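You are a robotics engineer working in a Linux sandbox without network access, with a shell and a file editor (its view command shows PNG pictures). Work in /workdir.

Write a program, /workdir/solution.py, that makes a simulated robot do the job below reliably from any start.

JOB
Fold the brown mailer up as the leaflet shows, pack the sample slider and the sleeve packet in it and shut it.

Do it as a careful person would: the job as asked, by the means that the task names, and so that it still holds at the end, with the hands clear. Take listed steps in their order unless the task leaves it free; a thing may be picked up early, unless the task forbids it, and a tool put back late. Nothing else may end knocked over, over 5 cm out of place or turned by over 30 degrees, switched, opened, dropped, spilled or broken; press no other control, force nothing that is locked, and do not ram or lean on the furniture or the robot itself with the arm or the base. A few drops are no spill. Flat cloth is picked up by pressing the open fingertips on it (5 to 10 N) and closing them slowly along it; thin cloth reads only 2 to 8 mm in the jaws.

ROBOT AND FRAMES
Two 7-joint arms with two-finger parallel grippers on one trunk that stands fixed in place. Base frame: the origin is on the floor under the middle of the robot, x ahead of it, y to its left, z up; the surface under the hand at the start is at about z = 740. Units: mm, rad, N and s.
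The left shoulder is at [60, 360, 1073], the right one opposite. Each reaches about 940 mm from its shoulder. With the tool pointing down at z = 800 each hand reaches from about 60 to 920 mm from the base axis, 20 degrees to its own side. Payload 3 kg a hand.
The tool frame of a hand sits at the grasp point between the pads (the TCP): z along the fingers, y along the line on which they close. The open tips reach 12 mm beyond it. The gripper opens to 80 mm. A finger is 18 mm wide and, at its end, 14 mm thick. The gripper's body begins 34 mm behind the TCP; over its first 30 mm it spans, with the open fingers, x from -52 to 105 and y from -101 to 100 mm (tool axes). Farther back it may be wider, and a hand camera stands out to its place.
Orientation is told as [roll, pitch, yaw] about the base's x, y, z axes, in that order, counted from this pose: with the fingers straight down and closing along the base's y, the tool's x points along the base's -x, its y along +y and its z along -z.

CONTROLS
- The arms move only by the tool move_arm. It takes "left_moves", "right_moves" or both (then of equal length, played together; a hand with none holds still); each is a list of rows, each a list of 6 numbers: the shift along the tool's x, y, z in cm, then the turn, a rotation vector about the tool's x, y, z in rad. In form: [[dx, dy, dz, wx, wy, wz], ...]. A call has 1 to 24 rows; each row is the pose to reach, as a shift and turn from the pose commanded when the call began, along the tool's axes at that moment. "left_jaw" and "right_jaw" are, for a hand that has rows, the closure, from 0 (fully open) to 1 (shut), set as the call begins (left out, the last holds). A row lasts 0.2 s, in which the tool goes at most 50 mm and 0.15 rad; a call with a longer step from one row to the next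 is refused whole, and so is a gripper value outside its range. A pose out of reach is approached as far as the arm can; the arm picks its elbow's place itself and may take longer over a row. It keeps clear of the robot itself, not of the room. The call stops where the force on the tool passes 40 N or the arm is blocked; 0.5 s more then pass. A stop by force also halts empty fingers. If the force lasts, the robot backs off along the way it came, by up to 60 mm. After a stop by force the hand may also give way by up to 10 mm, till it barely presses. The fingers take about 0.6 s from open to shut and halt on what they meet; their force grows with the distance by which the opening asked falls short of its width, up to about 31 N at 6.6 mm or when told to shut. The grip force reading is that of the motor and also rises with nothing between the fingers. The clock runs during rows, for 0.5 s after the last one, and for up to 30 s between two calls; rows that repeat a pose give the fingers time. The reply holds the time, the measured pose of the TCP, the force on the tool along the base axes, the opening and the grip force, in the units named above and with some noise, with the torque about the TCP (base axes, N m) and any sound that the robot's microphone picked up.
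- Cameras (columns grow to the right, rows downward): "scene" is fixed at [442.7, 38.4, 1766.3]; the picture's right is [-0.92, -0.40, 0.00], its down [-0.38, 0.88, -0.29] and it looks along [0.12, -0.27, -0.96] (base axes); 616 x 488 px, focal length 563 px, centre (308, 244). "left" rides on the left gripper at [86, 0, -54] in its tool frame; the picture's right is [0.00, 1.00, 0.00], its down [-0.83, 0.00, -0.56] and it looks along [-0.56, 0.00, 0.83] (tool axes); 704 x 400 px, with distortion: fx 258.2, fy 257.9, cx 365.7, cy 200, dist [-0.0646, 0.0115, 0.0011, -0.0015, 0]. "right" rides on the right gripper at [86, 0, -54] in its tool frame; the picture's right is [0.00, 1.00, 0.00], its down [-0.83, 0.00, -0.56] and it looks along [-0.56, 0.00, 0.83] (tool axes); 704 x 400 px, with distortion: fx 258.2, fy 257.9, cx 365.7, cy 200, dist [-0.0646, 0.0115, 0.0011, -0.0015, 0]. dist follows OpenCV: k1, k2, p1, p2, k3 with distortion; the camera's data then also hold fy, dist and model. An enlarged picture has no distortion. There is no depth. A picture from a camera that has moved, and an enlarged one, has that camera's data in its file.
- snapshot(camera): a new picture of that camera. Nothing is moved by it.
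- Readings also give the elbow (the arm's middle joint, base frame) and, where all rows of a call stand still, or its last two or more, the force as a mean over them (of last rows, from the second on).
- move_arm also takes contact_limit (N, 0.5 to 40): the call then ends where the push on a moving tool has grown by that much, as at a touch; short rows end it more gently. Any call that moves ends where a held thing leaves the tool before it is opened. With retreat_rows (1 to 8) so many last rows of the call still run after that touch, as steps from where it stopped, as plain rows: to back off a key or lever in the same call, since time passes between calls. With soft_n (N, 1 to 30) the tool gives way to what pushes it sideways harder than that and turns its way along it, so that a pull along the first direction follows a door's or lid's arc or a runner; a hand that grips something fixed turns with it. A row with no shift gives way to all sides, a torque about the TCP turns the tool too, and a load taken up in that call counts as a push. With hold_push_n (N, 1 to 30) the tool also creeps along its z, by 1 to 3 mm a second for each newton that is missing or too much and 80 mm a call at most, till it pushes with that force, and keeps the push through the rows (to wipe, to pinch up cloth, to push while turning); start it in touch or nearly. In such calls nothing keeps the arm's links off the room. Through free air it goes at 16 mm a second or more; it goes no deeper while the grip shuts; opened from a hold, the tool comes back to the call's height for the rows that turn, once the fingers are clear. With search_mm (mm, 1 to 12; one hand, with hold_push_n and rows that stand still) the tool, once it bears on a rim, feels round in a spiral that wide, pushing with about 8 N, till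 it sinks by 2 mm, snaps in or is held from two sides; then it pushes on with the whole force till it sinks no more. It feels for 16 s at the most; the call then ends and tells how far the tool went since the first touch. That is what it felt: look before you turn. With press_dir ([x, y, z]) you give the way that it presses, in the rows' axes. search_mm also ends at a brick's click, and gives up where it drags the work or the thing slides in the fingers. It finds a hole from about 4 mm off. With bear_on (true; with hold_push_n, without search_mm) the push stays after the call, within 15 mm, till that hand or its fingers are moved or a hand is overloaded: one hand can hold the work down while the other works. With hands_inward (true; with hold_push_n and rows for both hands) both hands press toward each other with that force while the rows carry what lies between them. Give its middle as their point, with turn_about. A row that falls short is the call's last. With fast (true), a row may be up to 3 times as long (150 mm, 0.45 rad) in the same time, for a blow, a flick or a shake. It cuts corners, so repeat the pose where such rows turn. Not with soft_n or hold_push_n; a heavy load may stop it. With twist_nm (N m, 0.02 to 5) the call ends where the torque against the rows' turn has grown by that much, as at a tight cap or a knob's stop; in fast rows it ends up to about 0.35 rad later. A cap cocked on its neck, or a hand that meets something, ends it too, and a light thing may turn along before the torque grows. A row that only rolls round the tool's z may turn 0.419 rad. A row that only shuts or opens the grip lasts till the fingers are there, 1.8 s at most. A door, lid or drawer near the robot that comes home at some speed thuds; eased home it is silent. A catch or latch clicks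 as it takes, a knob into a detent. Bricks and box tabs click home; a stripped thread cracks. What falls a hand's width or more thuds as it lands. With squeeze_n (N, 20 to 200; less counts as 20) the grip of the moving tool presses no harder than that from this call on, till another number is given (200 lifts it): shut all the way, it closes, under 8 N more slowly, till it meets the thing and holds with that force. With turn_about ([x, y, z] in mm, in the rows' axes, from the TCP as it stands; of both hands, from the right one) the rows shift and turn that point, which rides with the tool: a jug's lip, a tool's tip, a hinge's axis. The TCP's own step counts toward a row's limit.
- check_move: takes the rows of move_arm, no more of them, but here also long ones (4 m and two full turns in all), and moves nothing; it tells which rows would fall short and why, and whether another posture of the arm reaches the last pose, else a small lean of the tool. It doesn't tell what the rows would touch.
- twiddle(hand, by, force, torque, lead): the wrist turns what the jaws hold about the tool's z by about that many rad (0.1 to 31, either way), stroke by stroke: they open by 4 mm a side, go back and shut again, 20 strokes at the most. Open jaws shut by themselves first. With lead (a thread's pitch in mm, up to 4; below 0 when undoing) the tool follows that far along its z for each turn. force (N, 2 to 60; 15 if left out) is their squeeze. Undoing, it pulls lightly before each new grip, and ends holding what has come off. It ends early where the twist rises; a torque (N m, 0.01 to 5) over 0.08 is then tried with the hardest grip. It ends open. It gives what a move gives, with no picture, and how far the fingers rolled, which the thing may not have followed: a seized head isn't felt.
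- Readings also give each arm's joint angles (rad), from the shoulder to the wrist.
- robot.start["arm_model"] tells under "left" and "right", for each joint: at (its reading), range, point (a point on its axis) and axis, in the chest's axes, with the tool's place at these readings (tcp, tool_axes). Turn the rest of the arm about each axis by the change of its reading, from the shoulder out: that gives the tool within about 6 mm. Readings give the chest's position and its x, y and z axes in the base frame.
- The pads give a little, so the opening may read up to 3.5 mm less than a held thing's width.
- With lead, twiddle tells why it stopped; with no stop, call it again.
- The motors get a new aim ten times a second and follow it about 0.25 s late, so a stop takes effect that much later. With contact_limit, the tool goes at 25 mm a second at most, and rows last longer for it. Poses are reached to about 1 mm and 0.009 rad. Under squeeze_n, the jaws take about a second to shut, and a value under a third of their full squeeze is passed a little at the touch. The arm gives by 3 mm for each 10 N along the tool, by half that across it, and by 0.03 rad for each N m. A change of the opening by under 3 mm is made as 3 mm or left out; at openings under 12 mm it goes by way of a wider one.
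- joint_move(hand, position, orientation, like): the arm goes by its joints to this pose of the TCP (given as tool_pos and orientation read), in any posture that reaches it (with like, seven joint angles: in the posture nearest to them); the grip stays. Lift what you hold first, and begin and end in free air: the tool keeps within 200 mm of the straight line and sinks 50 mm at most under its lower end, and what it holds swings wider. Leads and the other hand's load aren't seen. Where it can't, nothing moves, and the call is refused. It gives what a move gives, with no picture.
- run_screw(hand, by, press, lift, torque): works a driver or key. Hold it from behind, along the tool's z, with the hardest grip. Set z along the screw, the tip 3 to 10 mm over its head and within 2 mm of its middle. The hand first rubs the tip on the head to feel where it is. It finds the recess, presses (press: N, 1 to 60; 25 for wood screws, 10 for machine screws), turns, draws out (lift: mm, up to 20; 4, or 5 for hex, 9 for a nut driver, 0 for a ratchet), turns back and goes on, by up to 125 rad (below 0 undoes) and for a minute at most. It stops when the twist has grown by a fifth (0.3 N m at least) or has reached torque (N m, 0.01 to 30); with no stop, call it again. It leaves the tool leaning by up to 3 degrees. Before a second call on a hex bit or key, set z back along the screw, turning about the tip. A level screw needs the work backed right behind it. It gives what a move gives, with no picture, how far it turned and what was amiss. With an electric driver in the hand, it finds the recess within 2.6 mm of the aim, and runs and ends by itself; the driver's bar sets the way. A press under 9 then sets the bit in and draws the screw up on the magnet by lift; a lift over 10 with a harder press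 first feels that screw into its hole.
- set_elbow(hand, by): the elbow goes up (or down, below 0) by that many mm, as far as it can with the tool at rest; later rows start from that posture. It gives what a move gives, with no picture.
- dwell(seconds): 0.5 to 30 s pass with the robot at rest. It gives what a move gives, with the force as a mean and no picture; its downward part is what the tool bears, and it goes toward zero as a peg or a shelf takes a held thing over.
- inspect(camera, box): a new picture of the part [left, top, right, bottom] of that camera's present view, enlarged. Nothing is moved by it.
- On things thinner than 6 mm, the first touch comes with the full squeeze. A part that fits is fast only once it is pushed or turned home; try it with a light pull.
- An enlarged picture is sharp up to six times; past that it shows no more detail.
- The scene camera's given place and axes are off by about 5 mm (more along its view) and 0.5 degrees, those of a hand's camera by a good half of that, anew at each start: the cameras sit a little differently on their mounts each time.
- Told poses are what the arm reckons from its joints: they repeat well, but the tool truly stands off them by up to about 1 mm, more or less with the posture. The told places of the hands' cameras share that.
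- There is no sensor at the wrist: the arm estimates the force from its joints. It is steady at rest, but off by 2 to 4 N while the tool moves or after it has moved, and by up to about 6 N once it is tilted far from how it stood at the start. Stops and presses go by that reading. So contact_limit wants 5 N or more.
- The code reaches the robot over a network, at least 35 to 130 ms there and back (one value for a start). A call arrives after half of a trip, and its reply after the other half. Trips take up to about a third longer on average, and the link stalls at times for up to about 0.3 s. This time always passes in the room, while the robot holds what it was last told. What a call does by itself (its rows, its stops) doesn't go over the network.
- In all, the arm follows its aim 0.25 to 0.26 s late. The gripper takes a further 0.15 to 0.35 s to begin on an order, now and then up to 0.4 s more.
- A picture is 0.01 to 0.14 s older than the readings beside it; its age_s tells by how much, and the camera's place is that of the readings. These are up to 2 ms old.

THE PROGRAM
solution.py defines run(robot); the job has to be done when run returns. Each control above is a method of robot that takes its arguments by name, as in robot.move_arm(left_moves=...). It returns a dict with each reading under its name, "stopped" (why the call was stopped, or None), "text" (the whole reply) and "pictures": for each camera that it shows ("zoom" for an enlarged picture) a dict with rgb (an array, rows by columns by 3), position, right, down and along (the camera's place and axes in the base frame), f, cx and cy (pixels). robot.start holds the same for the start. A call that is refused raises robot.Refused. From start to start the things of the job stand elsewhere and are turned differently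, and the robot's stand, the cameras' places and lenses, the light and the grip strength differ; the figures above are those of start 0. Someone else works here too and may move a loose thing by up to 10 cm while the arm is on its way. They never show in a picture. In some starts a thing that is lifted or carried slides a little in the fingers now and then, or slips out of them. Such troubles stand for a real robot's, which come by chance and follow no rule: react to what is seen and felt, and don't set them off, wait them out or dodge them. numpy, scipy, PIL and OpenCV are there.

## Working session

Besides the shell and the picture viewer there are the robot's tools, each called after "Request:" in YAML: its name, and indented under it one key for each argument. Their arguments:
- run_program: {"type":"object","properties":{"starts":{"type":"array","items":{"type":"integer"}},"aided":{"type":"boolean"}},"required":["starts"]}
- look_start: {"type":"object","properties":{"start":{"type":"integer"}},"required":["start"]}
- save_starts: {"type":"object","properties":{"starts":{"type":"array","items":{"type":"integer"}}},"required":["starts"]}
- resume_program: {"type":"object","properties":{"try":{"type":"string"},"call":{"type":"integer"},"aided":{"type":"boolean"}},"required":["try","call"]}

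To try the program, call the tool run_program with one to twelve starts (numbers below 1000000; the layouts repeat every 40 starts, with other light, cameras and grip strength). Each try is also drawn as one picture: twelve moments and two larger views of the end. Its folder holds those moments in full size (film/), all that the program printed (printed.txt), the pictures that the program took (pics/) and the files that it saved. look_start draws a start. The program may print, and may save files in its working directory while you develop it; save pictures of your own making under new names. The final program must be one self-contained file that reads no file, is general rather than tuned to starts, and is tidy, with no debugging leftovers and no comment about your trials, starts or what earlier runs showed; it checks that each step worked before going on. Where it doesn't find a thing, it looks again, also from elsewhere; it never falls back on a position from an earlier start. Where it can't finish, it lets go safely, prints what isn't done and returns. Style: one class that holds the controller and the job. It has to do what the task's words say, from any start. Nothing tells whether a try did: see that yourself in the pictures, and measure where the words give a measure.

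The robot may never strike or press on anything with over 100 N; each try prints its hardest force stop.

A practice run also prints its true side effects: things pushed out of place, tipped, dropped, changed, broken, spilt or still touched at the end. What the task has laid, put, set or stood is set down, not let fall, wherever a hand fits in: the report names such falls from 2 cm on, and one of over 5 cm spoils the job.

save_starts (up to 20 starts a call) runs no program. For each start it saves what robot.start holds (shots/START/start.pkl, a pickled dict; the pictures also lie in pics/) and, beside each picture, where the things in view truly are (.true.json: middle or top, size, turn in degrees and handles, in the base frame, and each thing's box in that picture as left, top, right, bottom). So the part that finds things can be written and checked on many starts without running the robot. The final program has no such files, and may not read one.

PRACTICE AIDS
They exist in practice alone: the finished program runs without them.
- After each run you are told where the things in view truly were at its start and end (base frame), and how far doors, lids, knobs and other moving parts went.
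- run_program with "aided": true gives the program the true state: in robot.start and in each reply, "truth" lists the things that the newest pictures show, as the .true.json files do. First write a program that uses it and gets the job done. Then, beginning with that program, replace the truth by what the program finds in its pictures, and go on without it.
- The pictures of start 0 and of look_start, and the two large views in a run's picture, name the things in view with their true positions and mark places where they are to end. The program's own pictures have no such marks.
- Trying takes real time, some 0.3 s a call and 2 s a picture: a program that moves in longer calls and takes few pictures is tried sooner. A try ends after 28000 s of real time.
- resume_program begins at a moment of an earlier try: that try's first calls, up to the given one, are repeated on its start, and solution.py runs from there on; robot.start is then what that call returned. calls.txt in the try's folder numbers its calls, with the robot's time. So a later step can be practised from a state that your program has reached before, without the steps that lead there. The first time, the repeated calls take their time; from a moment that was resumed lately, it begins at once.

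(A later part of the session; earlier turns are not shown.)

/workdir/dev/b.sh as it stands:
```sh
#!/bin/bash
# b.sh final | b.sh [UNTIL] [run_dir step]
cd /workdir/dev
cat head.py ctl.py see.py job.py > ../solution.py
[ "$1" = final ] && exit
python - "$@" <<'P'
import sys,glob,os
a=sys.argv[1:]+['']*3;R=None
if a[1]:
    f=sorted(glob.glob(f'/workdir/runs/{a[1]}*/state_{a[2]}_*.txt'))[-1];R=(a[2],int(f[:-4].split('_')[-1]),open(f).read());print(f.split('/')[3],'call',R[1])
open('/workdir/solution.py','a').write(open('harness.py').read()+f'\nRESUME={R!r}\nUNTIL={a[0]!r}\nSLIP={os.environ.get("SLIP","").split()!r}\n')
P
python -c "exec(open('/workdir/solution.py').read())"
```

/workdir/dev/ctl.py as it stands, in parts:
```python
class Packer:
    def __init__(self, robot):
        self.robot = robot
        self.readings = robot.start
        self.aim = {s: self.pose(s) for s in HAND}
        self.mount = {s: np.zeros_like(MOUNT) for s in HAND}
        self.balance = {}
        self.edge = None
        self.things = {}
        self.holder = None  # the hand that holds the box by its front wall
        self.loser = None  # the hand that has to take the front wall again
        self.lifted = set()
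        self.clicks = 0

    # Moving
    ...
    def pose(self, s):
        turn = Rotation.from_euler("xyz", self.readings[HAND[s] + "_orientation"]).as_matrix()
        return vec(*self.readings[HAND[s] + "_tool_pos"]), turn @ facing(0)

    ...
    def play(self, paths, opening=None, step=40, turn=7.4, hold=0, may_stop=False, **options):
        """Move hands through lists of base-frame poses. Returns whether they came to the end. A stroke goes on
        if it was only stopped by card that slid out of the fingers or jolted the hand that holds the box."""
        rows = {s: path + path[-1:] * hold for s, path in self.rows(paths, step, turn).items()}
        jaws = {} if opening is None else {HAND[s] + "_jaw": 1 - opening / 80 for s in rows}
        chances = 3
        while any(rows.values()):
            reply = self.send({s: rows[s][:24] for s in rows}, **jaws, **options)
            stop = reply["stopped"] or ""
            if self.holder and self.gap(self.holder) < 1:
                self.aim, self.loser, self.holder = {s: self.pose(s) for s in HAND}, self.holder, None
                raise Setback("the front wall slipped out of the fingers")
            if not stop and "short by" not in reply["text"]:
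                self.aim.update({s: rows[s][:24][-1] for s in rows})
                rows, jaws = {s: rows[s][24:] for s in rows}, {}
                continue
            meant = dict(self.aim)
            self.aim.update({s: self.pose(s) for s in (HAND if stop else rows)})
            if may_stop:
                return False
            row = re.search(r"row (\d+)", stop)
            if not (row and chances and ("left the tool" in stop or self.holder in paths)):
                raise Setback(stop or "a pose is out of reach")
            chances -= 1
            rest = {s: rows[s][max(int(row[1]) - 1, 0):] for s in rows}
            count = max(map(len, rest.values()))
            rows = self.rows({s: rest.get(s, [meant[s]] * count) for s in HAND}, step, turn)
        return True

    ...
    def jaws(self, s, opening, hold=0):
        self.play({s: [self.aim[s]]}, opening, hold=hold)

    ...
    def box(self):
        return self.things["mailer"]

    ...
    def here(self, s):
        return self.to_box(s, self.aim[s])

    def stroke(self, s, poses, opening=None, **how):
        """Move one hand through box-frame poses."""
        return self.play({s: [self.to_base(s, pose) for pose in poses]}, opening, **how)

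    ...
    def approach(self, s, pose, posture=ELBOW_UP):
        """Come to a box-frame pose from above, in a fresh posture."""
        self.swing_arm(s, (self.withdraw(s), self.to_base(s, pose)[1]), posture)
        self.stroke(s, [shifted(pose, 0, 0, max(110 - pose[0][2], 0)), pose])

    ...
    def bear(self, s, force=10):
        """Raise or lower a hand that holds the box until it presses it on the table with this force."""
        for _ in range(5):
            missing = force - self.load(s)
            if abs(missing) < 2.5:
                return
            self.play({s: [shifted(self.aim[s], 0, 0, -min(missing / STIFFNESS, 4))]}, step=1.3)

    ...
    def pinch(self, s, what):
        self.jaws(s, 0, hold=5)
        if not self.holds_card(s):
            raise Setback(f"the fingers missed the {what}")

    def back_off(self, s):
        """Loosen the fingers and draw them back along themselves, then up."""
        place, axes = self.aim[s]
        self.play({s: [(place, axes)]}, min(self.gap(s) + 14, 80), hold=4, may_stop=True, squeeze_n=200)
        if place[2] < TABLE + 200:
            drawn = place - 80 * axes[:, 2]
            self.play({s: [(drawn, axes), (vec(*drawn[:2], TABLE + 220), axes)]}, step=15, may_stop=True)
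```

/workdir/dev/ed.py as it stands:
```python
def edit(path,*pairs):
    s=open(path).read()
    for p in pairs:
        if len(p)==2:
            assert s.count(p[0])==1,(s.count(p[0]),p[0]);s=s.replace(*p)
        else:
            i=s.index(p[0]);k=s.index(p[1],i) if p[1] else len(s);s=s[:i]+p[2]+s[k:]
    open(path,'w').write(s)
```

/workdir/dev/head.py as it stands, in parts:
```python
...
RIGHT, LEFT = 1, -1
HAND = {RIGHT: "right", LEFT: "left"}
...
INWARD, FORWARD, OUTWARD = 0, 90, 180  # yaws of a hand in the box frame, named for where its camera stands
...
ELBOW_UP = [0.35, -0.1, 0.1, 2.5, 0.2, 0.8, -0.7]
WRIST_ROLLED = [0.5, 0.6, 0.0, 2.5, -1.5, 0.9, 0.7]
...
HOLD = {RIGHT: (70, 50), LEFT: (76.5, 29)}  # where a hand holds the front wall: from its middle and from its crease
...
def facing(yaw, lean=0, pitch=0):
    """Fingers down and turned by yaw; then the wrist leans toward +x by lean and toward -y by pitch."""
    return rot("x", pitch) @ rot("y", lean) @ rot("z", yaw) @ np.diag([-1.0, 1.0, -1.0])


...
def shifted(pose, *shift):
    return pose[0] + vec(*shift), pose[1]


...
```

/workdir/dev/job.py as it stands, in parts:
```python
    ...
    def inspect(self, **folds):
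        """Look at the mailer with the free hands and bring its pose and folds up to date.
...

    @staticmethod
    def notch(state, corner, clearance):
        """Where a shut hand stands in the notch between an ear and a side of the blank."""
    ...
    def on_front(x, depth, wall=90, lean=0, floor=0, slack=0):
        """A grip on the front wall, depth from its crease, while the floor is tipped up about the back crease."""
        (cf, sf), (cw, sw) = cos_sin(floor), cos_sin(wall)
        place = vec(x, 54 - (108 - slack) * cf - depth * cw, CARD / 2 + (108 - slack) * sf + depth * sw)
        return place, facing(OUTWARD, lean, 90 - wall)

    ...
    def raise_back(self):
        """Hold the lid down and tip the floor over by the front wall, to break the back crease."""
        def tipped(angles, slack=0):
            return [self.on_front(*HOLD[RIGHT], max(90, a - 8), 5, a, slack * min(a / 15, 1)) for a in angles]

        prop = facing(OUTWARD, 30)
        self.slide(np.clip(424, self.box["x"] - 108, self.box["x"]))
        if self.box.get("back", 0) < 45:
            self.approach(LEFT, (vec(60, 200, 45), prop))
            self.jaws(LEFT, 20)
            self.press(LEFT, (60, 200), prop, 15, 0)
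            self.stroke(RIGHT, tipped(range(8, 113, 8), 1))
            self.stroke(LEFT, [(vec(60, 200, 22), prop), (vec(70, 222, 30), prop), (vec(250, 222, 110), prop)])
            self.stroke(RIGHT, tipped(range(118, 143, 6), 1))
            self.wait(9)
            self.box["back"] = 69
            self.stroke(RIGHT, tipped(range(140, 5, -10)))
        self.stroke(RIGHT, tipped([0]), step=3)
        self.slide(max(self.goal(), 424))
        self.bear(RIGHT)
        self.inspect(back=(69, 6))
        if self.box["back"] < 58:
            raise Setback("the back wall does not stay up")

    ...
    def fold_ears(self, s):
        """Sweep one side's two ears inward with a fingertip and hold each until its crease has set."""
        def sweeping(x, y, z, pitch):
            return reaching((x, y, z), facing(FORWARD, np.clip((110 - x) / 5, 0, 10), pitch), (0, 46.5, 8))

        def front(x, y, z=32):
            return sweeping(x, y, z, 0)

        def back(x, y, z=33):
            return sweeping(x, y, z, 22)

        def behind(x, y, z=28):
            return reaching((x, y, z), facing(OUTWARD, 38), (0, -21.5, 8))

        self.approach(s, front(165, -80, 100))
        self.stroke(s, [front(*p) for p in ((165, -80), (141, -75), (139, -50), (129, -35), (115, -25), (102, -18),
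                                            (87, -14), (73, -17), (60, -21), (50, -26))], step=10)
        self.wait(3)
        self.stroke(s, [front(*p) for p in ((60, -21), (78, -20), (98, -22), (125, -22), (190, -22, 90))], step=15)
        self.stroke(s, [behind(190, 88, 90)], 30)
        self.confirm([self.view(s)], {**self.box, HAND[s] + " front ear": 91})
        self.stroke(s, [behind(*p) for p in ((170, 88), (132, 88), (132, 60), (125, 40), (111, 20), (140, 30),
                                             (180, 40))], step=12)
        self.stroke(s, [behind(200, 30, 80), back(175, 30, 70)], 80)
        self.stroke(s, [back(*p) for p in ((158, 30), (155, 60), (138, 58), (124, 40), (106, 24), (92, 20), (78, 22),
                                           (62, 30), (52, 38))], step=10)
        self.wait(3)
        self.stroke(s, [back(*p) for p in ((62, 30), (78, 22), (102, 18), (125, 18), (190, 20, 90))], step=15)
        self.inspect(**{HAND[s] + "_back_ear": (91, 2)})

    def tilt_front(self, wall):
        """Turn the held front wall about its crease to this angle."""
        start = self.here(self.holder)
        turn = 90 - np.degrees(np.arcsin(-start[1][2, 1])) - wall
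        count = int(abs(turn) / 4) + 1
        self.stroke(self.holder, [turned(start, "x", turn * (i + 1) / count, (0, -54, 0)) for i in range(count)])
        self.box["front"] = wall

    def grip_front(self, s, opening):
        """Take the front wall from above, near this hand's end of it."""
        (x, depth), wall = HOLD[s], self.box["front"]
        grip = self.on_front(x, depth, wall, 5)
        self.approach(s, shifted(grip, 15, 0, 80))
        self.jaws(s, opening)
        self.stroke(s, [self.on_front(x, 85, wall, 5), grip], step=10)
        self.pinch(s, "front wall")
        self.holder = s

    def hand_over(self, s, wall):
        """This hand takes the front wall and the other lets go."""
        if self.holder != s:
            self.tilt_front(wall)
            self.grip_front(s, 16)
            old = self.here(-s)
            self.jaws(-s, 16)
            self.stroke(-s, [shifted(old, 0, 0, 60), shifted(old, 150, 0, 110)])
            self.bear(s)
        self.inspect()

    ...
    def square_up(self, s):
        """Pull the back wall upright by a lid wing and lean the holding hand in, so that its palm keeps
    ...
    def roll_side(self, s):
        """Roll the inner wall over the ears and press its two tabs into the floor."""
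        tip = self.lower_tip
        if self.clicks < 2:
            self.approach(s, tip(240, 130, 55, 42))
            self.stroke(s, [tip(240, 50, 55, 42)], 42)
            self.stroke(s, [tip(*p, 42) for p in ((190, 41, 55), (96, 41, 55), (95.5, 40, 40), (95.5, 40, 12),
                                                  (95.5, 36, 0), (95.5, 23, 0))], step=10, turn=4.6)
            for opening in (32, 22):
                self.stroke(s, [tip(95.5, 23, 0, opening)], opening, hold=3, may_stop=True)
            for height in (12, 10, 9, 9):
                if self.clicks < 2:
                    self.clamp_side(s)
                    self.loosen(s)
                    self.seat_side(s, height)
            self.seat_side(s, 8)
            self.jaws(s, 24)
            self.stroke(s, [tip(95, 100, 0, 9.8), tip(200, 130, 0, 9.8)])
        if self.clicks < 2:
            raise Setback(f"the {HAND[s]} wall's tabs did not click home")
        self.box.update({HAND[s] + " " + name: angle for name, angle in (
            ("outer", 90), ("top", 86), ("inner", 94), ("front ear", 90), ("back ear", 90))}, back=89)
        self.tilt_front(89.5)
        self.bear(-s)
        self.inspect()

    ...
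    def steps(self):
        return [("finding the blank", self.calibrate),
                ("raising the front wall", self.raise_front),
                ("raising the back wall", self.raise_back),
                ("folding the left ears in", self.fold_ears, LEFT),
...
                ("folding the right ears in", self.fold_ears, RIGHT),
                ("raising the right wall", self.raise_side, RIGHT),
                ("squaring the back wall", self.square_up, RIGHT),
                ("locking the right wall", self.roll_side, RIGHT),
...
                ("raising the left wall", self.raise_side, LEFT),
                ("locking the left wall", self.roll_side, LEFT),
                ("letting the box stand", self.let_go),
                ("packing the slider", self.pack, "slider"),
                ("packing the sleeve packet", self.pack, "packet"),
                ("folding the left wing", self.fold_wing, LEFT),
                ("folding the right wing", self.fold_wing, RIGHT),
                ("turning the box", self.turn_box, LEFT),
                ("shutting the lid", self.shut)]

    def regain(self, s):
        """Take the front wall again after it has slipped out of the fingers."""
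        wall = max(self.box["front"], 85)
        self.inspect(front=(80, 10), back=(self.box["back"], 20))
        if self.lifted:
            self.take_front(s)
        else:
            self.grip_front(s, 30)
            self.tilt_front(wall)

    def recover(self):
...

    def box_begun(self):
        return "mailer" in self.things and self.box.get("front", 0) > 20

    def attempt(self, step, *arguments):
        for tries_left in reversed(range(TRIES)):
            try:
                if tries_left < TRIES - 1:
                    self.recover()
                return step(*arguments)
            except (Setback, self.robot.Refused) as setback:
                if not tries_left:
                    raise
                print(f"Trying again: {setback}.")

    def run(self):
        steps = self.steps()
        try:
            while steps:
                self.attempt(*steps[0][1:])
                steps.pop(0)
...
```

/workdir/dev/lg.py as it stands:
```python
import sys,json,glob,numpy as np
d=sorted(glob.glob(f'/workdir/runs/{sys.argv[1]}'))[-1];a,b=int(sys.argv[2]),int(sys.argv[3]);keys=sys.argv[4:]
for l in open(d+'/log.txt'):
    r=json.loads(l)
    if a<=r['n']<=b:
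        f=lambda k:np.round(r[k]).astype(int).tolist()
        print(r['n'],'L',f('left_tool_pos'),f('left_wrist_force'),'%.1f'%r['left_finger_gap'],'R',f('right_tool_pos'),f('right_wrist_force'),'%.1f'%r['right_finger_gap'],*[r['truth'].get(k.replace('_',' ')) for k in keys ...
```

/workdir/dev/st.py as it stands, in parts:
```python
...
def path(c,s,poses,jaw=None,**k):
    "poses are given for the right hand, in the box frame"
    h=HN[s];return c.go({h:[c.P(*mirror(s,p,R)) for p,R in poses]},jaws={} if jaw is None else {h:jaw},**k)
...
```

Request:
run_program:
  starts: [3,26]
  aided: true

```text
start 3: the program ran to its end; ended at 223 s after 137 calls; force stops 0; side effects: none; picture: runs/077_start3/film.png
truly, at the start (base frame, mm): brown mailer middle [489.0, -90.0, 741.0], turned -85.0 degrees; sample slider middle [486.0, 279.0, 749.0], turned 120.0 degrees; brown mailer inside top [493.0, -90.0, 743.0], turned -85.0 degrees; sleeve packet middle [628.0, -354.0, 749.0], turned -131.0 degrees; brown mailer right wall top middle [503.0, -249.0, 741.0], turned to 0.0 degrees (shut 90.0, open 0.0); brown mailer right outer wall middle [500.0, -215.0, 741.0], turned to -0.0 degrees (shut 90.0, open 0.0); brown mailer right inner wall middle [506.0, -283.0, 741.0], turned to 0.0 degrees (shut 90.0, open 0.0); brown mailer right front ear middle [415.0, -210.0, 741.0], turned to -0.0 degrees (shut 90.0, open 0.0); brown mailer left back ear middle [564.0, 30.0, 741.0], turned to 0.0 degrees (shut 90.0, open 0.0); brown mailer left lid wing middle [650.0, 29.0, 741.0], turned to 0.0 degrees (shut 90.0, open 0.0); brown mailer left inner wall middle [473.0, 103.0, 741.0], turned to 0.0 degrees (shut 90.0, open 0.0); brown mailer left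 wall top middle [476.0, 69.0, 741.0], turned to 0.0 degrees (shut 90.0, open 0.0); brown mailer right back ear middle [583.0, -196.0, 741.0], turned to 0.0 degrees (shut 90.0, open 0.0); brown mailer left outer wall middle [479.0, 35.0, 741.0], turned to -0.0 degrees (shut 90.0, open 0.0); brown mailer front wall middle [404.0, -97.0, 741.0], turned to 0.0 degrees (shut 90.0, open 0.0); brown mailer back wall middle [575.0, -83.0, 741.0], turned to -0.0 degrees (shut 90.0, open 0.0)
truly, at the end (base frame, mm): brown mailer middle [441.0, -1.0, 742.0], turned -87.0 degrees; sample slider middle [538.0, 309.0, 749.0], turned 120.0 degrees; brown mailer inside top [445.0, -1.0, 743.0], turned -87.0 degrees; sleeve packet middle [628.0, -354.0, 749.0], turned -131.0 degrees; brown mailer right inner wall middle [451.0, -195.0, 742.0], turned to -0.0 degrees (shut 90.0, open 0.0); brown mailer right wall top middle [449.0, -161.0, 742.0], turned to 0.0 degrees (shut 90.0, open 0.0); brown mailer right front ear middle [375.0, -118.0, 766.0], turned to 0.3 degrees (shut 90.0, open 0.0); brown mailer right outer wall middle [447.0, -126.0, 742.0], turned to -0.0 degrees (shut 90.0, open 0.0); brown mailer right back ear middle [531.0, -111.0, 742.0], turned to 0.1 degrees (shut 90.0, open 0.0); brown mailer left front ear middle [364.0, 109.0, 766.0], turned to 0.0 degrees (shut 90.0, open 0.0); brown mailer right lid wing middle [616.0, -98.0, 742.0], turned to 0.1 degrees (shut 90.0, open 0.0); brown mailer front wall middle [369.0, -5.0, 767.0], turned to 53.1 degrees (shut 90.0, open 0.0); brown mailer left inner wall middle [432.0, 193.0, 742.0], turned to 0.0 degrees (shut 90.0, open 0.0); brown mailer left wall top middle [433.0, 158.0, 742.0], turned to 0.0 degrees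 (shut 90.0, open 0.0); brown mailer left outer wall middle [435.0, 124.0, 742.0], turned to -0.0 degrees (shut 90.0, open 0.0); brown mailer back wall middle [527.0, 3.0, 741.0], turned to 0.0 degrees (shut 90.0, open 0.0)
truly, parts that move: brown mailer right wall top turns from 90 (shut) to 0 (open) degrees: 0 at the start, 0 to 0 on the way, 0 at the end; brown mailer right outer wall turns from 90 (shut) to 0 (open) degrees: -0 at the start, -0 to -0 on the way, -0 at the end; brown mailer right inner wall turns from 90 (shut) to 0 (open) degrees: 0 at the start, 0 to 0 on the way, -0 at the end; brown mailer right front ear turns from 90 (shut) to 0 (open) degrees: -0 at the start, -0 to 0.3 on the way, 0.3 at the end; brown mailer left back ear turns from 90 (shut) to 0 (open) degrees: 0 at the start, 0 to 0.5 on the way, 0.5 at the end; brown mailer left lid wing turns from 90 (shut) to 0 (open) degrees: 0 at the start, 0 to 0.1 on the way, 0.1 at the end; brown mailer left inner wall turns from 90 (shut) to 0 (open) degrees: 0 at the start, 0 to 0 on the way, 0 at the end; brown mailer left wall top turns from 90 (shut) to 0 (open) degrees: 0 at the start, 0 to 0 on the way, 0 at the end
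Trying again: the front wall slipped out of the fingers.
Trying again: a pose is out of reach.
Trying again: a pose is out of reach.
Trying again: a pose is out of reach.
FAILED Setback('a pose is out of reach') at recover:1221 > regain:1212 > grip_front:952 > approach:276 > stroke:263 > play:217

start 26: the program ran to its end; ended at 208 s after 124 calls; force stops 0; side effects: none; picture: runs/077_start26/film.png
truly, at the start (base frame, mm): brown mailer middle [494.0, -28.0, 741.0], turned -77.0 degrees; sample slider middle [571.0, 285.0, 749.0], turned 44.0 degrees; brown mailer inside top [498.0, -27.0, 743.0], turned -77.0 degrees; sleeve packet middle [681.0, -280.0, 749.0], turned 118.0 degrees; brown mailer right inner wall middle [538.0, -217.0, 741.0], turned to 0.0 degrees (shut 90.0, open 0.0); brown mailer right wall top middle [530.0, -183.0, 741.0], turned to 0.0 degrees (shut 90.0, open 0.0); brown mailer right outer wall middle [522.0, -149.0, 741.0], turned to -0.0 degrees (shut 90.0, open 0.0); brown mailer right back ear middle [601.0, -120.0, 741.0], turned to 0.0 degrees (shut 90.0, open 0.0); brown mailer left inner wall middle [450.0, 161.0, 741.0], turned to 0.0 degrees (shut 90.0, open 0.0); brown mailer left wall top middle [458.0, 128.0, 741.0], turned to 0.0 degrees (shut 90.0, open 0.0); brown mailer right lid wing middle [683.0, -92.0, 741.0], turned to 0.0 degrees (shut 90.0, open 0.0); brown mailer right front ear middle [438.0, -158.0, 741.0], turned to -0.0 degrees (shut 90.0, open 0.0); brown mailer left back ear middle [550.0, 102.0, 741.0], turned to 0.0 degrees (shut 90.0, open 0.0); brown mailer left outer wall middle [466.0, 94.0, 741.0], turned to -0.0 degrees (shut 90.0, open 0.0); brown mailer left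 lid wing middle [635.0, 113.0, 741.0], turned to 0.0 degrees (shut 90.0, open 0.0); brown mailer back wall middle [577.0, -8.0, 741.0], turned to -0.0 degrees (shut 90.0, open 0.0)
truly, at the end (base frame, mm): brown mailer middle [436.0, -1.0, 742.0], turned -87.0 degrees; sample slider middle [571.0, 285.0, 749.0], turned 44.0 degrees; brown mailer inside top [440.0, -1.0, 743.0], turned -87.0 degrees; sleeve packet middle [681.0, -280.0, 749.0], turned 118.0 degrees; brown mailer right inner wall middle [448.0, -195.0, 742.0], turned to -0.0 degrees (shut 90.0, open 0.0); brown mailer right wall top middle [446.0, -161.0, 742.0], turned to 0.0 degrees (shut 90.0, open 0.0); brown mailer right front ear middle [371.0, -119.0, 766.0], turned to 0.4 degrees (shut 90.0, open 0.0); brown mailer right outer wall middle [444.0, -126.0, 742.0], turned to -0.0 degrees (shut 90.0, open 0.0); brown mailer right back ear middle [527.0, -110.0, 742.0], turned to 0.3 degrees (shut 90.0, open 0.0); brown mailer left front ear middle [358.0, 108.0, 766.0], turned to 0.0 degrees (shut 90.0, open 0.0); brown mailer right lid wing middle [612.0, -96.0, 742.0], turned to 0.2 degrees (shut 90.0, open 0.0); brown mailer front wall middle [364.0, -6.0, 766.0], turned to 52.8 degrees (shut 90.0, open 0.0); brown mailer left inner wall middle [425.0, 193.0, 742.0], turned to -0.0 degrees (shut 90.0, open 0.0); brown mailer left wall top middle [427.0, 158.0, 742.0], turned to 0.0 degrees (shut 90.0, open 0.0); brown mailer left outer wall middle [429.0, 124.0, 742.0], turned to -0.0 degrees (shut 90.0, open 0.0); brown mailer back wall middle [522.0, 4.0, 741.0], turned to 0.0 degrees (shut 90.0, open 0.0)
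truly, parts that move: brown mailer right inner wall turns from 90 (shut) to 0 (open) degrees: 0 at the start, 0 to 0 on the way, -0 at the end; brown mailer right wall top turns from 90 (shut) to 0 (open) degrees: 0 at the start, 0 to 0 on the way, 0 at the end; brown mailer right outer wall turns from 90 (shut) to 0 (open) degrees: -0 at the start, -0 to -0 on the way, -0 at the end; brown mailer right back ear turns from 90 (shut) to 0 (open) degrees: 0 at the start, 0 to 0.3 on the way, 0.3 at the end; brown mailer left inner wall turns from 90 (shut) to 0 (open) degrees: 0 at the start, 0 to 0 on the way, -0 at the end; brown mailer left wall top turns from 90 (shut) to 0 (open) degrees: 0 at the start, 0 to 0.1 on the way, 0 at the end; brown mailer right lid wing turns from 90 (shut) to 0 (open) degrees: 0 at the start, 0 to 0.2 on the way, 0.2 at the end; brown mailer right front ear turns from 90 (shut) to 0 (open) degrees: -0 at the start, -0 to 0.4 on the way, 0.4 at the end
Trying again: the front wall slipped out of the fingers.
Trying again: a pose is out of reach.
Trying again: a pose is out of reach.
Trying again: a pose is out of reach.
FAILED Setback('a pose is out of reach') at recover:1221 > regain:1212 > grip_front:952 > approach:276 > stroke:263 > play:217
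```

```bash
cd /workdir/dev && python - <<'P'
import sys; sys.path.insert(0,'/workdir/dev')
from ed import edit
edit('job.py',
('    def grip_front(self, s, opening):','    def hand_over','''    def grip_front(self, s, opening, posture=ELBOW_UP):
        """Take the front wall from above, near this hand's end of it."""
        (x, depth), wall = HOLD[s], self.box["front"]
        axes = facing(OUTWARD, 5, min(90 - wall, 15))
        above, grip = ((self.on_front(x, d, wall)[0], axes) for d in (85, depth))
        self.approach(s, shifted(grip, 15, 0, 80), posture)
        self.jaws(s, opening)
        self.stroke(s, [above, grip], step=10)
        self.pinch(s, "front wall")
        self.holder = s

'''),
('''        self.inspect(front=(80, 10), back=(self.box["back"], 20))
''','''        self.inspect(front=(90 if self.box["right inner"] > 45 else 60, 15), back=(self.box["back"], 20))
'''),
('''            self.grip_front(s, 30)
            self.tilt_front(wall)
''','''            self.grip_front(s, 36, WRIST_ROLLED if s == RIGHT else ELBOW_UP)
            self.stroke(s, [self.on_front(*HOLD[s], wall, 5)], step=4, turn=2)
            self.box["front"] = wall
'''))
P
SLIP="raise_back fold_earsL fold_earsR raise_sideR raise_sideL roll_sideL" ./b.sh let_go 077_start3 raise_back
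```

```text
077_start3 call 79
```

Request:
resume_program:
  try: "077_start3"
  call: 79
  aided: true

```text
start 3: the program ran to its end; ended at 359 s after 121 calls; force stops 0; side effects: sample box front is still touched; picture: runs/078_start3/film.png
truly, at the start (base frame, mm): brown mailer middle [489.0, -90.0, 741.0], turned -85.0 degrees; sample slider middle [486.0, 279.0, 749.0], turned 120.0 degrees; brown mailer inside top [493.0, -90.0, 743.0], turned -85.0 degrees; sleeve packet middle [628.0, -354.0, 749.0], turned -131.0 degrees; brown mailer right wall top middle [503.0, -249.0, 741.0], turned to 0.0 degrees (shut 90.0, open 0.0); brown mailer right outer wall middle [500.0, -215.0, 741.0], turned to -0.0 degrees (shut 90.0, open 0.0); brown mailer right inner wall middle [506.0, -283.0, 741.0], turned to 0.0 degrees (shut 90.0, open 0.0); brown mailer right front ear middle [415.0, -210.0, 741.0], turned to -0.0 degrees (shut 90.0, open 0.0); brown mailer left back ear middle [564.0, 30.0, 741.0], turned to 0.0 degrees (shut 90.0, open 0.0); brown mailer left lid wing middle [650.0, 29.0, 741.0], turned to 0.0 degrees (shut 90.0, open 0.0); brown mailer left inner wall middle [473.0, 103.0, 741.0], turned to 0.0 degrees (shut 90.0, open 0.0); brown mailer left wall top middle [476.0, 69.0, 741.0], turned to 0.0 degrees (shut 90.0, open 0.0); brown mailer right back ear middle [583.0, -196.0, 741.0], turned to 0.0 degrees (shut 90.0, open 0.0); brown mailer left outer wall middle [479.0, 35.0, 741.0], turned to -0.0 degrees (shut 90.0, open 0.0); brown mailer front wall middle [404.0, -97.0, 741.0], turned to 0.0 degrees (shut 90.0, open 0.0); brown mailer back wall middle [575.0, -83.0, 741.0], turned to -0.0 degrees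 (shut 90.0, open 0.0)
truly, at the end (base frame, mm): brown mailer middle [417.0, 0.0, 741.0], turned -80.0 degrees; sample slider middle [538.0, 309.0, 749.0], turned 120.0 degrees; brown mailer inside top [421.0, 0.0, 743.0], turned -80.0 degrees; sleeve packet middle [628.0, -354.0, 749.0], turned -131.0 degrees; brown mailer right front ear middle [370.0, -124.0, 768.0], turned to 0.3 degrees (shut 90.0, open 0.0); brown mailer front wall middle [350.0, -12.0, 769.0], turned to 62.7 degrees (shut 90.0, open 0.0); brown mailer right outer wall middle [439.0, -123.0, 742.0], turned to 0.5 degrees (shut 90.0, open 0.0); brown mailer right wall top middle [445.0, -158.0, 742.0], turned to -0.0 degrees (shut 90.0, open 0.0); brown mailer right back ear middle [500.0, -101.0, 770.0], turned to 0.4 degrees (shut 90.0, open 0.0); brown mailer right inner wall middle [451.0, -191.0, 742.0], turned to -0.0 degrees (shut 90.0, open 0.0); brown mailer back wall middle [481.0, 11.0, 771.0], turned to 70.4 degrees (shut 90.0, open 0.0); brown mailer right lid wing middle [527.0, -88.0, 851.0], turned to 0.4 degrees (shut 90.0, open 0.0); brown mailer left front ear middle [330.0, 100.0, 768.0], turned to 0.0 degrees (shut 90.0, open 0.0); brown mailer lid middle [508.0, 16.0, 850.0], turned to -0.0 degrees (shut 90.0, open 0.0); brown mailer left outer wall middle [395.0, 123.0, 742.0], turned to 0.0 degrees (shut 90.0, open 0.0); brown mailer left back ear middle [460.0, 123.0, 770.0], turned to -0.1 degrees (shut 90.0, open 0.0)
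truly, parts that move: brown mailer right wall top turns from 90 (shut) to 0 (open) degrees: 0 at the start, 0 to 0 on the way, -0 at the end; brown mailer right outer wall turns from 90 (shut) to 0 (open) degrees: -0 at the start, -2.9 to 0.8 on the way, 0.5 at the end; brown mailer right inner wall turns from 90 (shut) to 0 (open) degrees: 0 at the start, 0 to 0 on the way, -0 at the end; brown mailer right front ear turns from 90 (shut) to 0 (open) degrees: -0 at the start, -0 to 0.3 on the way, 0.3 at the end; brown mailer left back ear turns from 90 (shut) to 0 (open) degrees: 0 at the start, -0.1 to 0.5 on the way, -0.1 at the end; brown mailer left lid wing turns from 90 (shut) to 0 (open) degrees: 0 at the start, 0 to 0.2 on the way, 0.2 at the end; brown mailer left inner wall turns from 90 (shut) to 0 (open) degrees: 0 at the start, 0 to 0 on the way, -0 at the end; brown mailer left wall top turns from 90 (shut) to 0 (open) degrees: 0 at the start, 0 to 0 on the way, 0 at the end
Trying again: the front wall slipped out of the fingers.
Trying again: the front wall slipped out of the fingers.
Trying again: the fingers missed the front wall.
Trying again: the fingers missed the front wall.
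Trying again: the fingers missed the front wall.
FAILED Setback('the fingers missed the front wall') at recover:1223 > regain:1213 > grip_front:956 > pinch:303
```

```bash
cd /workdir && cut -c1-200 runs/078_start3/dev.txt | head -20; python dev/lg.py 078_start3 120 160 mailer front | cut -c1-170
```

```text
#82 t136 LOST true-est(-0.5 14.7 z2 2.4) front=53
#83 t137 RETRY Setback('the front wall slipped out of the fingers') at raise_back:887 > slide:907 > play:206 true-est(-0.5 14.7 z2 2.4) 
#129 t226 raise_back back~67(68) sh0.71 true-est(-2.9 -0.3 z2 0.1) back=68 front=90
#132 t233 LOST true-est(-4.0 18.8 z1 6.1) front=48
#133 t234 RETRY Setback('the front wall slipped out of the fingers') at fold_ears:924 > approach:275 > withdraw:270 > play:206 true-est(-4.0 18.8 z1 6.1) 
#200 t359 FAILED Setback('the fingers missed the front wall') at recover:1223 > regain:1213 > grip_front:956 > pinch:303 grip 34 true-est(-1.2 -6.7 z1 -1.4) back=70 front=63
120 L [633, 258, 850] [-1, -2, 0] 20.0 R [602, -65, 848] [2, -2, 10] 2.6 [523.0, 3.0, 779.0, -87.0] -2.0
121 L [633, 257, 850] [-2, -2, 0] 20.0 R [375, -76, 811] [1, -1, 3] 2.6 [425.0, -1.0, 752.0, -87.0] 78.4
122 L [633, 258, 850] [-1, -2, 1] 20.0 R [374, -76, 792] [1, 1, 3] 2.6 [425.0, -1.0, 742.0, -87.0] 88.1
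123 L [633, 257, 850] [-1, -2, 1] 20.0 R [374, -76, 792] [2, 2, 3] 2.6 [425.0, -1.0, 742.0, -87.0] 88.2
124 L [633, 258, 850] [-1, -2, 1] 20.0 R [374, -76, 790] [0, 1, 7] 2.6 [425.0, -1.0, 742.0, -87.0] 89.3
125 L [633, 258, 850] [-1, -3, 1] 20.0 R [374, -76, 790] [0, 1, 9] 2.6 [425.0, -1.0, 742.0, -87.0] 89.5
126 L [430, 286, 960] [-2, -1, 0] 20.0 R [374, -76, 790] [0, 3, 14] 2.6 [425.0, -1.0, 742.0, -87.0] 89.5
127 L [349, 175, 1090] [-2, 0, -2] 20.0 R [374, -76, 790] [0, 1, 13] 2.6 [425.0, -1.0, 742.0, -87.0] 89.5
128 L [348, 175, 1090] [-2, 0, -2] 79.9 R [374, -76, 790] [0, 2, 13] 2.6 [425.0, -1.0, 742.0, -87.0] 89.5
130 L [348, 175, 1090] [-2, 0, -1] 79.9 R [374, -76, 790] [0, 1, 0] 39.6 [444.0, 1.0, 741.0, -81.0] 47.9
131 L [349, 175, 1090] [-3, -1, 0] 79.9 R [374, -77, 856] [2, 0, 1] 39.6 [444.0, 1.0, 741.0, -81.0] 47.9
132 L [349, 175, 1090] [-2, -1, 0] 79.9 R [373, -76, 856] [1, 1, 1] 0.0 [444.0, 1.0, 741.0, -81.0] 47.9
133 L [429, 286, 960] [-2, -1, 1] 79.9 R [373, -76, 856] [0, 1, 2] 0.0 [444.0, 1.0, 741.0, -81.0] 47.9
134 L [430, 286, 960] [-2, -1, 0] 79.9 R [374, -76, 856] [1, 0, 2] 14.1 [444.0, 1.0, 741.0, -81.0] 47.9
135 L [430, 286, 960] [-2, -2, 0] 79.9 R [374, -83, 960] [1, 0, 0] 14.1 [444.0, 1.0, 741.0, -81.0] 47.9
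136 L [430, 286, 960] [-2, -2, 0] 79.9 R [374, -83, 960] [1, 0, 0] 14.1 [444.0, 1.0, 741.0, -81.0] 47.9
137 L [430, 286, 960] [-1, -1, 0] 79.9 R [430, -294, 960] [-1, 0, 1] 14.1 [444.0, 1.0, 741.0, -81.0] None
138 L [430, 286, 960] [-2, -1, 0] 79.9 R [349, -182, 1090] [1, 2, -1] 14.1 [444.0, 1.0, 741.0, -81.0] 47.9
139 L [430, 286, 960] [-2, -1, 0] 79.9 R [349, -182, 1090] [1, 2, 0] 79.9 [444.0, 1.0, 741.0, -81.0] 47.9
141 L [349, 175, 1090] [-2, -1, 1] 79.9 R [349, -182, 1090] [0, 0, 0] 79.9 [444.0, 1.0, 741.0, -81.0] 47.9
142 L [350, 174, 1090] [-2, -2, 1] 79.9 R [349, -182, 1090] [0, 0, 1] 79.9 [444.0, 1.0, 741.0, -81.0] 47.9
144 L [349, 175, 1090] [-2, -2, -1] 79.9 R [444, -290, 960] [1, 0, 1] 79.9 [444.0, 1.0, 741.0, -81.0] 47.9
145 L [349, 174, 1090] [-2, -1, 0] 79.9 R [444, -291, 960] [1, 0, 1] 79.9 [444.0, 1.0, 741.0, -81.0] 47.9
146 L [349, 174, 1090] [-2, -2, 0] 79.9 R [370, -98, 858] [0, 0, 1] 79.9 [444.0, 1.0, 741.0, -81.0] 47.9
147 L [349, 174, 1090] [-2, -2, 0] 79.9 R [371, -98, 858] [0, 1, 1] 35.9 [444.0, 1.0, 741.0, -81.0] 47.9
148 L [349, 174, 1090] [-2, -1, 0] 79.9 R [368, -83, 778] [0, 0, 1] 35.9 [444.0, 1.0, 741.0, -81.0] 47.9
149 L [349, 174, 1090] [-2, -1, 0] 79.9 R [370, -81, 784] [4, 1, 12] 8.1 [441.0, 1.0, 742.0, -82.0] 56.3
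150 L [349, 174, 1090] [-1, -2, 1] 79.9 R [370, -81, 784] [0, 0, 0] 21.8 [436.0, 2.0, 742.0, -80.0] 50.0
151 L [349, 174, 1090] [-2, -3, -1] 79.9 R [349, -93, 960] [1, 0, -3] 21.8 [436.0, 2.0, 741.0, -80.0] 47.9
152 L [349, 174, 1090] [-2, -3, -1] 79.9 R [349, -93, 960] [1, 0, -2] 21.8 [436.0, 2.0, 741.0, -80.0] 47.9
153 L [349, 175, 1090] [-2, -1, 0] 79.9 R [444, -291, 960] [0, 2, 0] 21.8 [436.0, 2.0, 741.0, -80.0] 47.9
154 L [349, 175, 1090] [-2, -2, 0] 79.9 R [364, -179, 1090] [0, 1, 0] 21.8 [436.0, 2.0, 741.0, -80.0] None
155 L [349, 174, 1090] [-2, -2, 0] 79.9 R [365, -179, 1090] [0, 1, -1] 79.9 [436.0, 2.0, 741.0, -80.0] None
157 L [444, 290, 961] [-2, -2, 1] 79.9 R [365, -179, 1090] [0, 1, 0] 79.9 [436.0, 2.0, 741.0, -80.0] None
158 L [365, 178, 1090] [-1, -2, 0] 79.9 R [365, -179, 1090] [0, 0, -1] 79.9 [436.0, 2.0, 741.0, -80.0] None
159 L [365, 178, 1090] [-2, -3, 0] 79.9 R [365, -179, 1090] [0, 0, 0] 79.9 [436.0, 2.0, 741.0, -80.0] None
```

```bash
cd /workdir/dev && python - <<'P'
import sys; sys.path.insert(0,'/workdir/dev')
from ed import edit
edit('ctl.py',
('''        self.loser = None  # the hand that has to take the front wall again
''',''),
('''                self.aim, self.loser, self.holder = {s: self.pose(s) for s in HAND}, self.holder, None
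''','''                self.aim, self.holder = {s: self.pose(s) for s in HAND}, None
'''))
edit('job.py',
('min(90 - wall, 15))','min(90 - wall, 30))'),
('    def hand_over(self, s, wall):','    @staticmethod\n    def lower_tip','''    def hold(self, s):
        """See to it that this hand, and this hand alone, holds the unfinished box."""
        if not self.holder:
            self.grip_front(RIGHT, 30, WRIST_ROLLED)
            self.stroke(RIGHT, [self.on_front(*HOLD[RIGHT], 90, 5)], step=4, turn=2)
            self.bear(RIGHT)
            self.inspect(front=(90, 1))
        if self.holder != s:
            self.tilt_front(85 if s == LEFT else 90)
            self.grip_front(s, 16)
            old = self.here(-s)
            self.jaws(-s, 16)
            self.stroke(-s, [shifted(old, 0, 0, 60), shifted(old, 150, 0, 110)])
            self.bear(s)
            self.inspect()

'''),
('''        prop = facing(OUTWARD, 30)
''','''        prop = facing(OUTWARD, 30)
        self.hold(RIGHT)
'''),
('''        self.approach(s, front(165, -80, 100))
''','''        self.hold(-s)
        self.approach(s, front(165, -80, 100))
'''),
('''        self.clicks = 0
        grip =''','''        self.hold(-s)
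        self.clicks = 0
        grip ='''),
('''        tip = self.lower_tip
        if self.clicks < 2:
''','''        tip = self.lower_tip
        self.hold(-s)
        if self.clicks < 2:
            if not self.box_firm() and not (85.5 < self.box["back"] < 90 and self.box["front"] > 89):
                self.square_up(s)
'''),
('''                ("changing to the left hand", self.hand_over, LEFT, 85),
''',''),
('''                ("squaring the back wall", self.square_up, RIGHT),
''',''),
('''                ("changing to the right hand", self.hand_over, RIGHT, 90),
''',''),
('    def regain(self, s):','    def attempt','''    def box_begun(self):
        return "mailer" in self.things and self.box.get("front", 0) > 20

    def box_firm(self):
        """Whether a locked side wall keeps the front and back walls up."""
        return self.box["right inner"] > 45

    def recover(self):
        """Draw the working hands back, and look at the mailer afresh."""
        for s in HAND:
            if s != self.holder:
                self.back_off(s)
        if self.holder:
            self.bear(self.holder)
        if self.box_begun():
            sprung = dict(front=(50, 15), back=(min(self.box["back"], 70), 15))
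            self.inspect(**({} if self.holder or self.box_firm() else sprung))

'''))
P
grep -n "def square_up" -A22 job.py; grep -h "square_upR" ../runs/07[3-6]*/dev.txt | cut -c1-110 | head -40; SLIP="fold_earsL fold_earsR raise_sideR roll_sideR raise_sideL roll_sideL" ./b.sh let_go 078_start3 fold_earsL
```

```text
463:    def square_up(self, s):
464-        """Pull the back wall upright by a lid wing and lean the holding hand in, so that its palm keeps
465-        the back ear down."""
466-        def hook(x, y, z=135):
467-            return reaching((x, y, z), facing(INWARD, 72), (0, 40, 8))
468-
469-        reach = 47
470-        for _ in range(4):
471-            self.tilt_front(85)
472-            self.approach(s, hook(190, 130))
473-            self.stroke(s, [hook(112, 130), hook(112, reach)], step=12)
474-            self.tilt_front(92.5)
475-            self.bear(-s, 14)
476-            self.stroke(s, [hook(112, 153), hook(112, 115), hook(190, 115)], step=12)
477-            self.inspect(back=(88, 8), lid=(-1, 2), front=(91.5, 1))
478-            if 85.5 < self.box["back"] < 90:
479-                return
480-            reach += np.clip(2 * (self.box["back"] - 88), -5, 5)
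481-        raise Setback("the back wall does not stay upright")
482-
483-    def roll_side(self, s):
484-        """Roll the inner wall over the ears and press its two tabs into the floor."""
485-        tip = self.lower_tip
#185 t357 square_upR front~92(92) back~87(88) lid~-2(-1) sh0.74 true-est(-1.1 2.5 z2 -0.3) front=92 back=88
#202 t402 square_upR front~92(91) back~87(88) lid~-2(-1) sh0.75 true-est(0.6 -0.2 z2 -0.5) front=91 back=88
#229 t439 square_upR front~92(91) back~86(87) lid~-2(-1) sh0.75 true-est(2.0 -0.4 z2 -0.5) back=87 front=91
#167 t338 square_upR front~92(91) back~87(88) lid~-1(-1) sh0.75 true-est(0.7 0.2 z2 0.5) front=91 back=88
#166 t333 square_upR front~92(91) back~86(86) lid~-1(-1) sh0.75 true-est(-0.3 1.6 z2 -0.3) front=91 back=86
#165 t342 square_upR front~92(92) back~87(88) lid~-1(-1) sh0.73 true-est(-0.6 -0.4 z2 -0.3) front=92 back=88
#179 t355 square_upR front~92(91) back~87(87) lid~-1(-1) Lfe~91(84) sh0.75 true-est(2.2 -1.0 z2 0.1) back=87 f
#180 t365 square_upR front~92(91) back~87(88) lid~-2(-1) sh0.72 true-est(0.3 -0.8 z2 -0.0) back=88 front=91
#180 t361 square_upR front~92(92) back~87(87) lid~-2(-1) sh0.75 true-est(-1.0 -1.2 z2 -0.4) back=87 front=92
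#166 t328 square_upR front~92(91) back~88(88) lid~-1(-1) sh0.75 true-est(3.4 -1.0 z2 0.5) front=91 back=88
#177 t362 square_upR front~92(91) back~87(87) lid~-2(-1) sh0.75 true-est(0.3 -0.8 z2 0.3) back=87 front=91
#165 t339 square_upR front~92(91) back~87(87) lid~-1(-1) sh0.72 true-est(-0.2 -0.7 z2 -0.1) front=91 back=87
#180 t369 square_upR front~92(92) back~86(87) lid~-1(-1) sh0.75 true-est(0.8 0.4 z2 -0.2) back=87 front=92
#200 t388 square_upR front~92(91) back~86(86) lid~-1(-1) Lfe~91(85) sh0.76 true-est(-0.8 -1.3 z2 -0.4) front=9
#178 t349 square_upR front~92(91) back~87(87) lid~-2(-1) sh0.75 true-est(-1.7 -1.1 z2 0.3) front=91 back=87
#196 t385 square_upR front~92(92) back~87(88) lid~-1(-1) Lfe~91(86) sh0.74 true-est(1.0 -0.3 z2 0.1) front=92 
#192 t365 square_upR front~92(91) back~87(87) lid~-1(-1) Lfe~91(76) sh0.76 true-est(2.7 0.4 z2 0.2) front=91 b
#179 t357 square_upR front~92(91) back~86(87) lid~-2(-1) Lfe~91(87) sh0.75 true-est(-1.1 0.4 z2 0.1) front=91 
#189 t386 square_upR front~92(92) back~87(88) lid~-1(-1) sh0.73 true-est(-1.0 -0.8 z2 -0.7) back=88 front=92
#165 t339 square_upR front~92(91) back~87(87) lid~-2(-1) sh0.74 true-est(-1.5 -0.4 z1 -0.4) back=87 front=91
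#221 t433 square_upR front~92(91) back~88(88) lid~-2(-1) Lfe~91(84) sh0.75 true-est(0.1 -0.0 z2 -0.1) back=88 
#181 t359 square_upR front~92(91) back~87(88) lid~-1(-1) sh0.74 true-est(-0.6 -0.3 z2 0.1) back=88 front=91
#166 t338 square_upR front~92(91) back~87(88) lid~-2(-1) Lfe~91(85) sh0.75 true-est(-0.4 1.6 z2 -0.0) front=91
#180 t367 square_upR front~92(91) back~87(88) lid~-1(-1) sh0.72 true-est(0.9 -1.4 z2 0.5) back=88 front=91
#166 t351 square_upR front~92(91) back~86(86) lid~-1(0) Lfe~91(84) sh0.75 true-est(-0.3 -1.0 z2 -0.4) back=86 
#193 t371 square_upR front~92(91) back~86(86) lid~-1(-1) Lfe~91(82) sh0.75 true-est(1.3 0.4 z1 0.0) front=91 b
#191 t391 square_upR front~92(91) back~87(87) lid~-1(-1) sh0.74 true-est(0.2 -1.1 z1 -0.1) back=87 front=91
#181 t351 square_upR front~92(92) back~88(88) lid~-2(-1) Lfe~91(84) sh0.75 true-est(-0.7 -1.2 z2 0.4) back=88 
#166 t342 square_upR front~92(91) back~87(88) lid~-1(-1) sh0.74 true-est(0.3 -0.4 z2 0.2) back=88 front=91
#179 t381 square_upR front~92(91) back~86(87) lid~-1(-1) Lfe~91(87) sh0.75 true-est(1.2 -0.7 z2 0.3) front=91 
078_start3 call 129
```

Request:
resume_program:
  try: "078_start3"
  call: 129
  aided: true

```text
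start 3: the program ran to its end; ended at 402 s after 94 calls; force stops 0; side effects: sample box front is still touched; picture: runs/079_start3/film.png
truly, at the start (base frame, mm): brown mailer middle [489.0, -90.0, 741.0], turned -85.0 degrees; sample slider middle [486.0, 279.0, 749.0], turned 120.0 degrees; brown mailer inside top [493.0, -90.0, 743.0], turned -85.0 degrees; sleeve packet middle [628.0, -354.0, 749.0], turned -131.0 degrees; brown mailer right wall top middle [503.0, -249.0, 741.0], turned to 0.0 degrees (shut 90.0, open 0.0); brown mailer right outer wall middle [500.0, -215.0, 741.0], turned to -0.0 degrees (shut 90.0, open 0.0); brown mailer right inner wall middle [506.0, -283.0, 741.0], turned to 0.0 degrees (shut 90.0, open 0.0); brown mailer right front ear middle [415.0, -210.0, 741.0], turned to -0.0 degrees (shut 90.0, open 0.0); brown mailer left back ear middle [564.0, 30.0, 741.0], turned to 0.0 degrees (shut 90.0, open 0.0); brown mailer left lid wing middle [650.0, 29.0, 741.0], turned to 0.0 degrees (shut 90.0, open 0.0); brown mailer left inner wall middle [473.0, 103.0, 741.0], turned to 0.0 degrees (shut 90.0, open 0.0); brown mailer left wall top middle [476.0, 69.0, 741.0], turned to 0.0 degrees (shut 90.0, open 0.0); brown mailer right back ear middle [583.0, -196.0, 741.0], turned to 0.0 degrees (shut 90.0, open 0.0); brown mailer left outer wall middle [479.0, 35.0, 741.0], turned to -0.0 degrees (shut 90.0, open 0.0); brown mailer front wall middle [404.0, -97.0, 741.0], turned to 0.0 degrees (shut 90.0, open 0.0); brown mailer back wall middle [575.0, -83.0, 741.0], turned to -0.0 degrees (shut 90.0, open 0.0)
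truly, at the end (base frame, mm): brown mailer middle [458.0, 6.0, 742.0], turned -78.0 degrees; sample slider middle [538.0, 309.0, 749.0], turned 120.0 degrees; brown mailer inside top [462.0, 7.0, 743.0], turned -78.0 degrees; sleeve packet middle [628.0, -354.0, 749.0], turned -131.0 degrees; brown mailer left front ear middle [407.0, 87.0, 774.0], turned to 90.5 degrees (shut 90.0, open 0.0); brown mailer front wall middle [402.0, -6.0, 773.0], turned to 84.4 degrees (shut 90.0, open 0.0); brown mailer left outer wall middle [433.0, 128.0, 742.0], turned to 0.1 degrees (shut 90.0, open 0.0); brown mailer left back ear middle [480.0, 102.0, 778.0], turned to 91.6 degrees (shut 90.0, open 0.0); brown mailer left wall top middle [426.0, 162.0, 742.0], turned to 0.0 degrees (shut 90.0, open 0.0); brown mailer left inner wall middle [419.0, 196.0, 742.0], turned to -0.0 degrees (shut 90.0, open 0.0); brown mailer back wall middle [521.0, 19.0, 772.0], turned to 70.9 degrees (shut 90.0, open 0.0); brown mailer left lid wing middle [527.0, 128.0, 851.0], turned to 0.2 degrees (shut 90.0, open 0.0); brown mailer right front ear middle [426.0, -117.0, 772.0], turned to 0.2 degrees (shut 90.0, open 0.0); brown mailer lid middle [548.0, 25.0, 851.0], turned to 0.0 degrees (shut 90.0, open 0.0); brown mailer right inner wall middle [498.0, -184.0, 742.0], turned to -0.0 degrees (shut 90.0, open 0.0); brown mailer right wall top middle [491.0, -151.0, 742.0], turned to -0.0 degrees (shut 90.0, open 0.0)
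truly, parts that move: brown mailer right wall top turns from 90 (shut) to 0 (open) degrees: 0 at the start, 0 to 0 on the way, -0 at the end; brown mailer right outer wall turns from 90 (shut) to 0 (open) degrees: -0 at the start, -2.9 to 0.8 on the way, 0.3 at the end; brown mailer right inner wall turns from 90 (shut) to 0 (open) degrees: 0 at the start, 0 to 0 on the way, -0 at the end; brown mailer right front ear turns from 90 (shut) to 0 (open) degrees: -0 at the start, -0 to 0.3 on the way, 0.2 at the end; brown mailer left back ear turns from 90 (shut) to 0 (open) degrees: 0 at the start, -0.1 to 159.8 on the way, 91.6 at the end; brown mailer left lid wing turns from 90 (shut) to 0 (open) degrees: 0 at the start, 0 to 0.2 on the way, 0.2 at the end; brown mailer left inner wall turns from 90 (shut) to 0 (open) degrees: 0 at the start, 0 to 0 on the way, -0 at the end; brown mailer left wall top turns from 90 (shut) to 0 (open) degrees: 0 at the start, 0 to 0 on the way, 0 at the end
Trying again: the front wall slipped out of the fingers.
Trying again: the front wall slipped out of the fingers.
Trying again: a pose is out of reach.
Trying again: a pose is out of reach.
Trying again: a pose is out of reach.
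FAILED Setback('a pose is out of reach') at recover:1229 > inspect:1299 > inspect:603 > withdraw:269 > play:216
```

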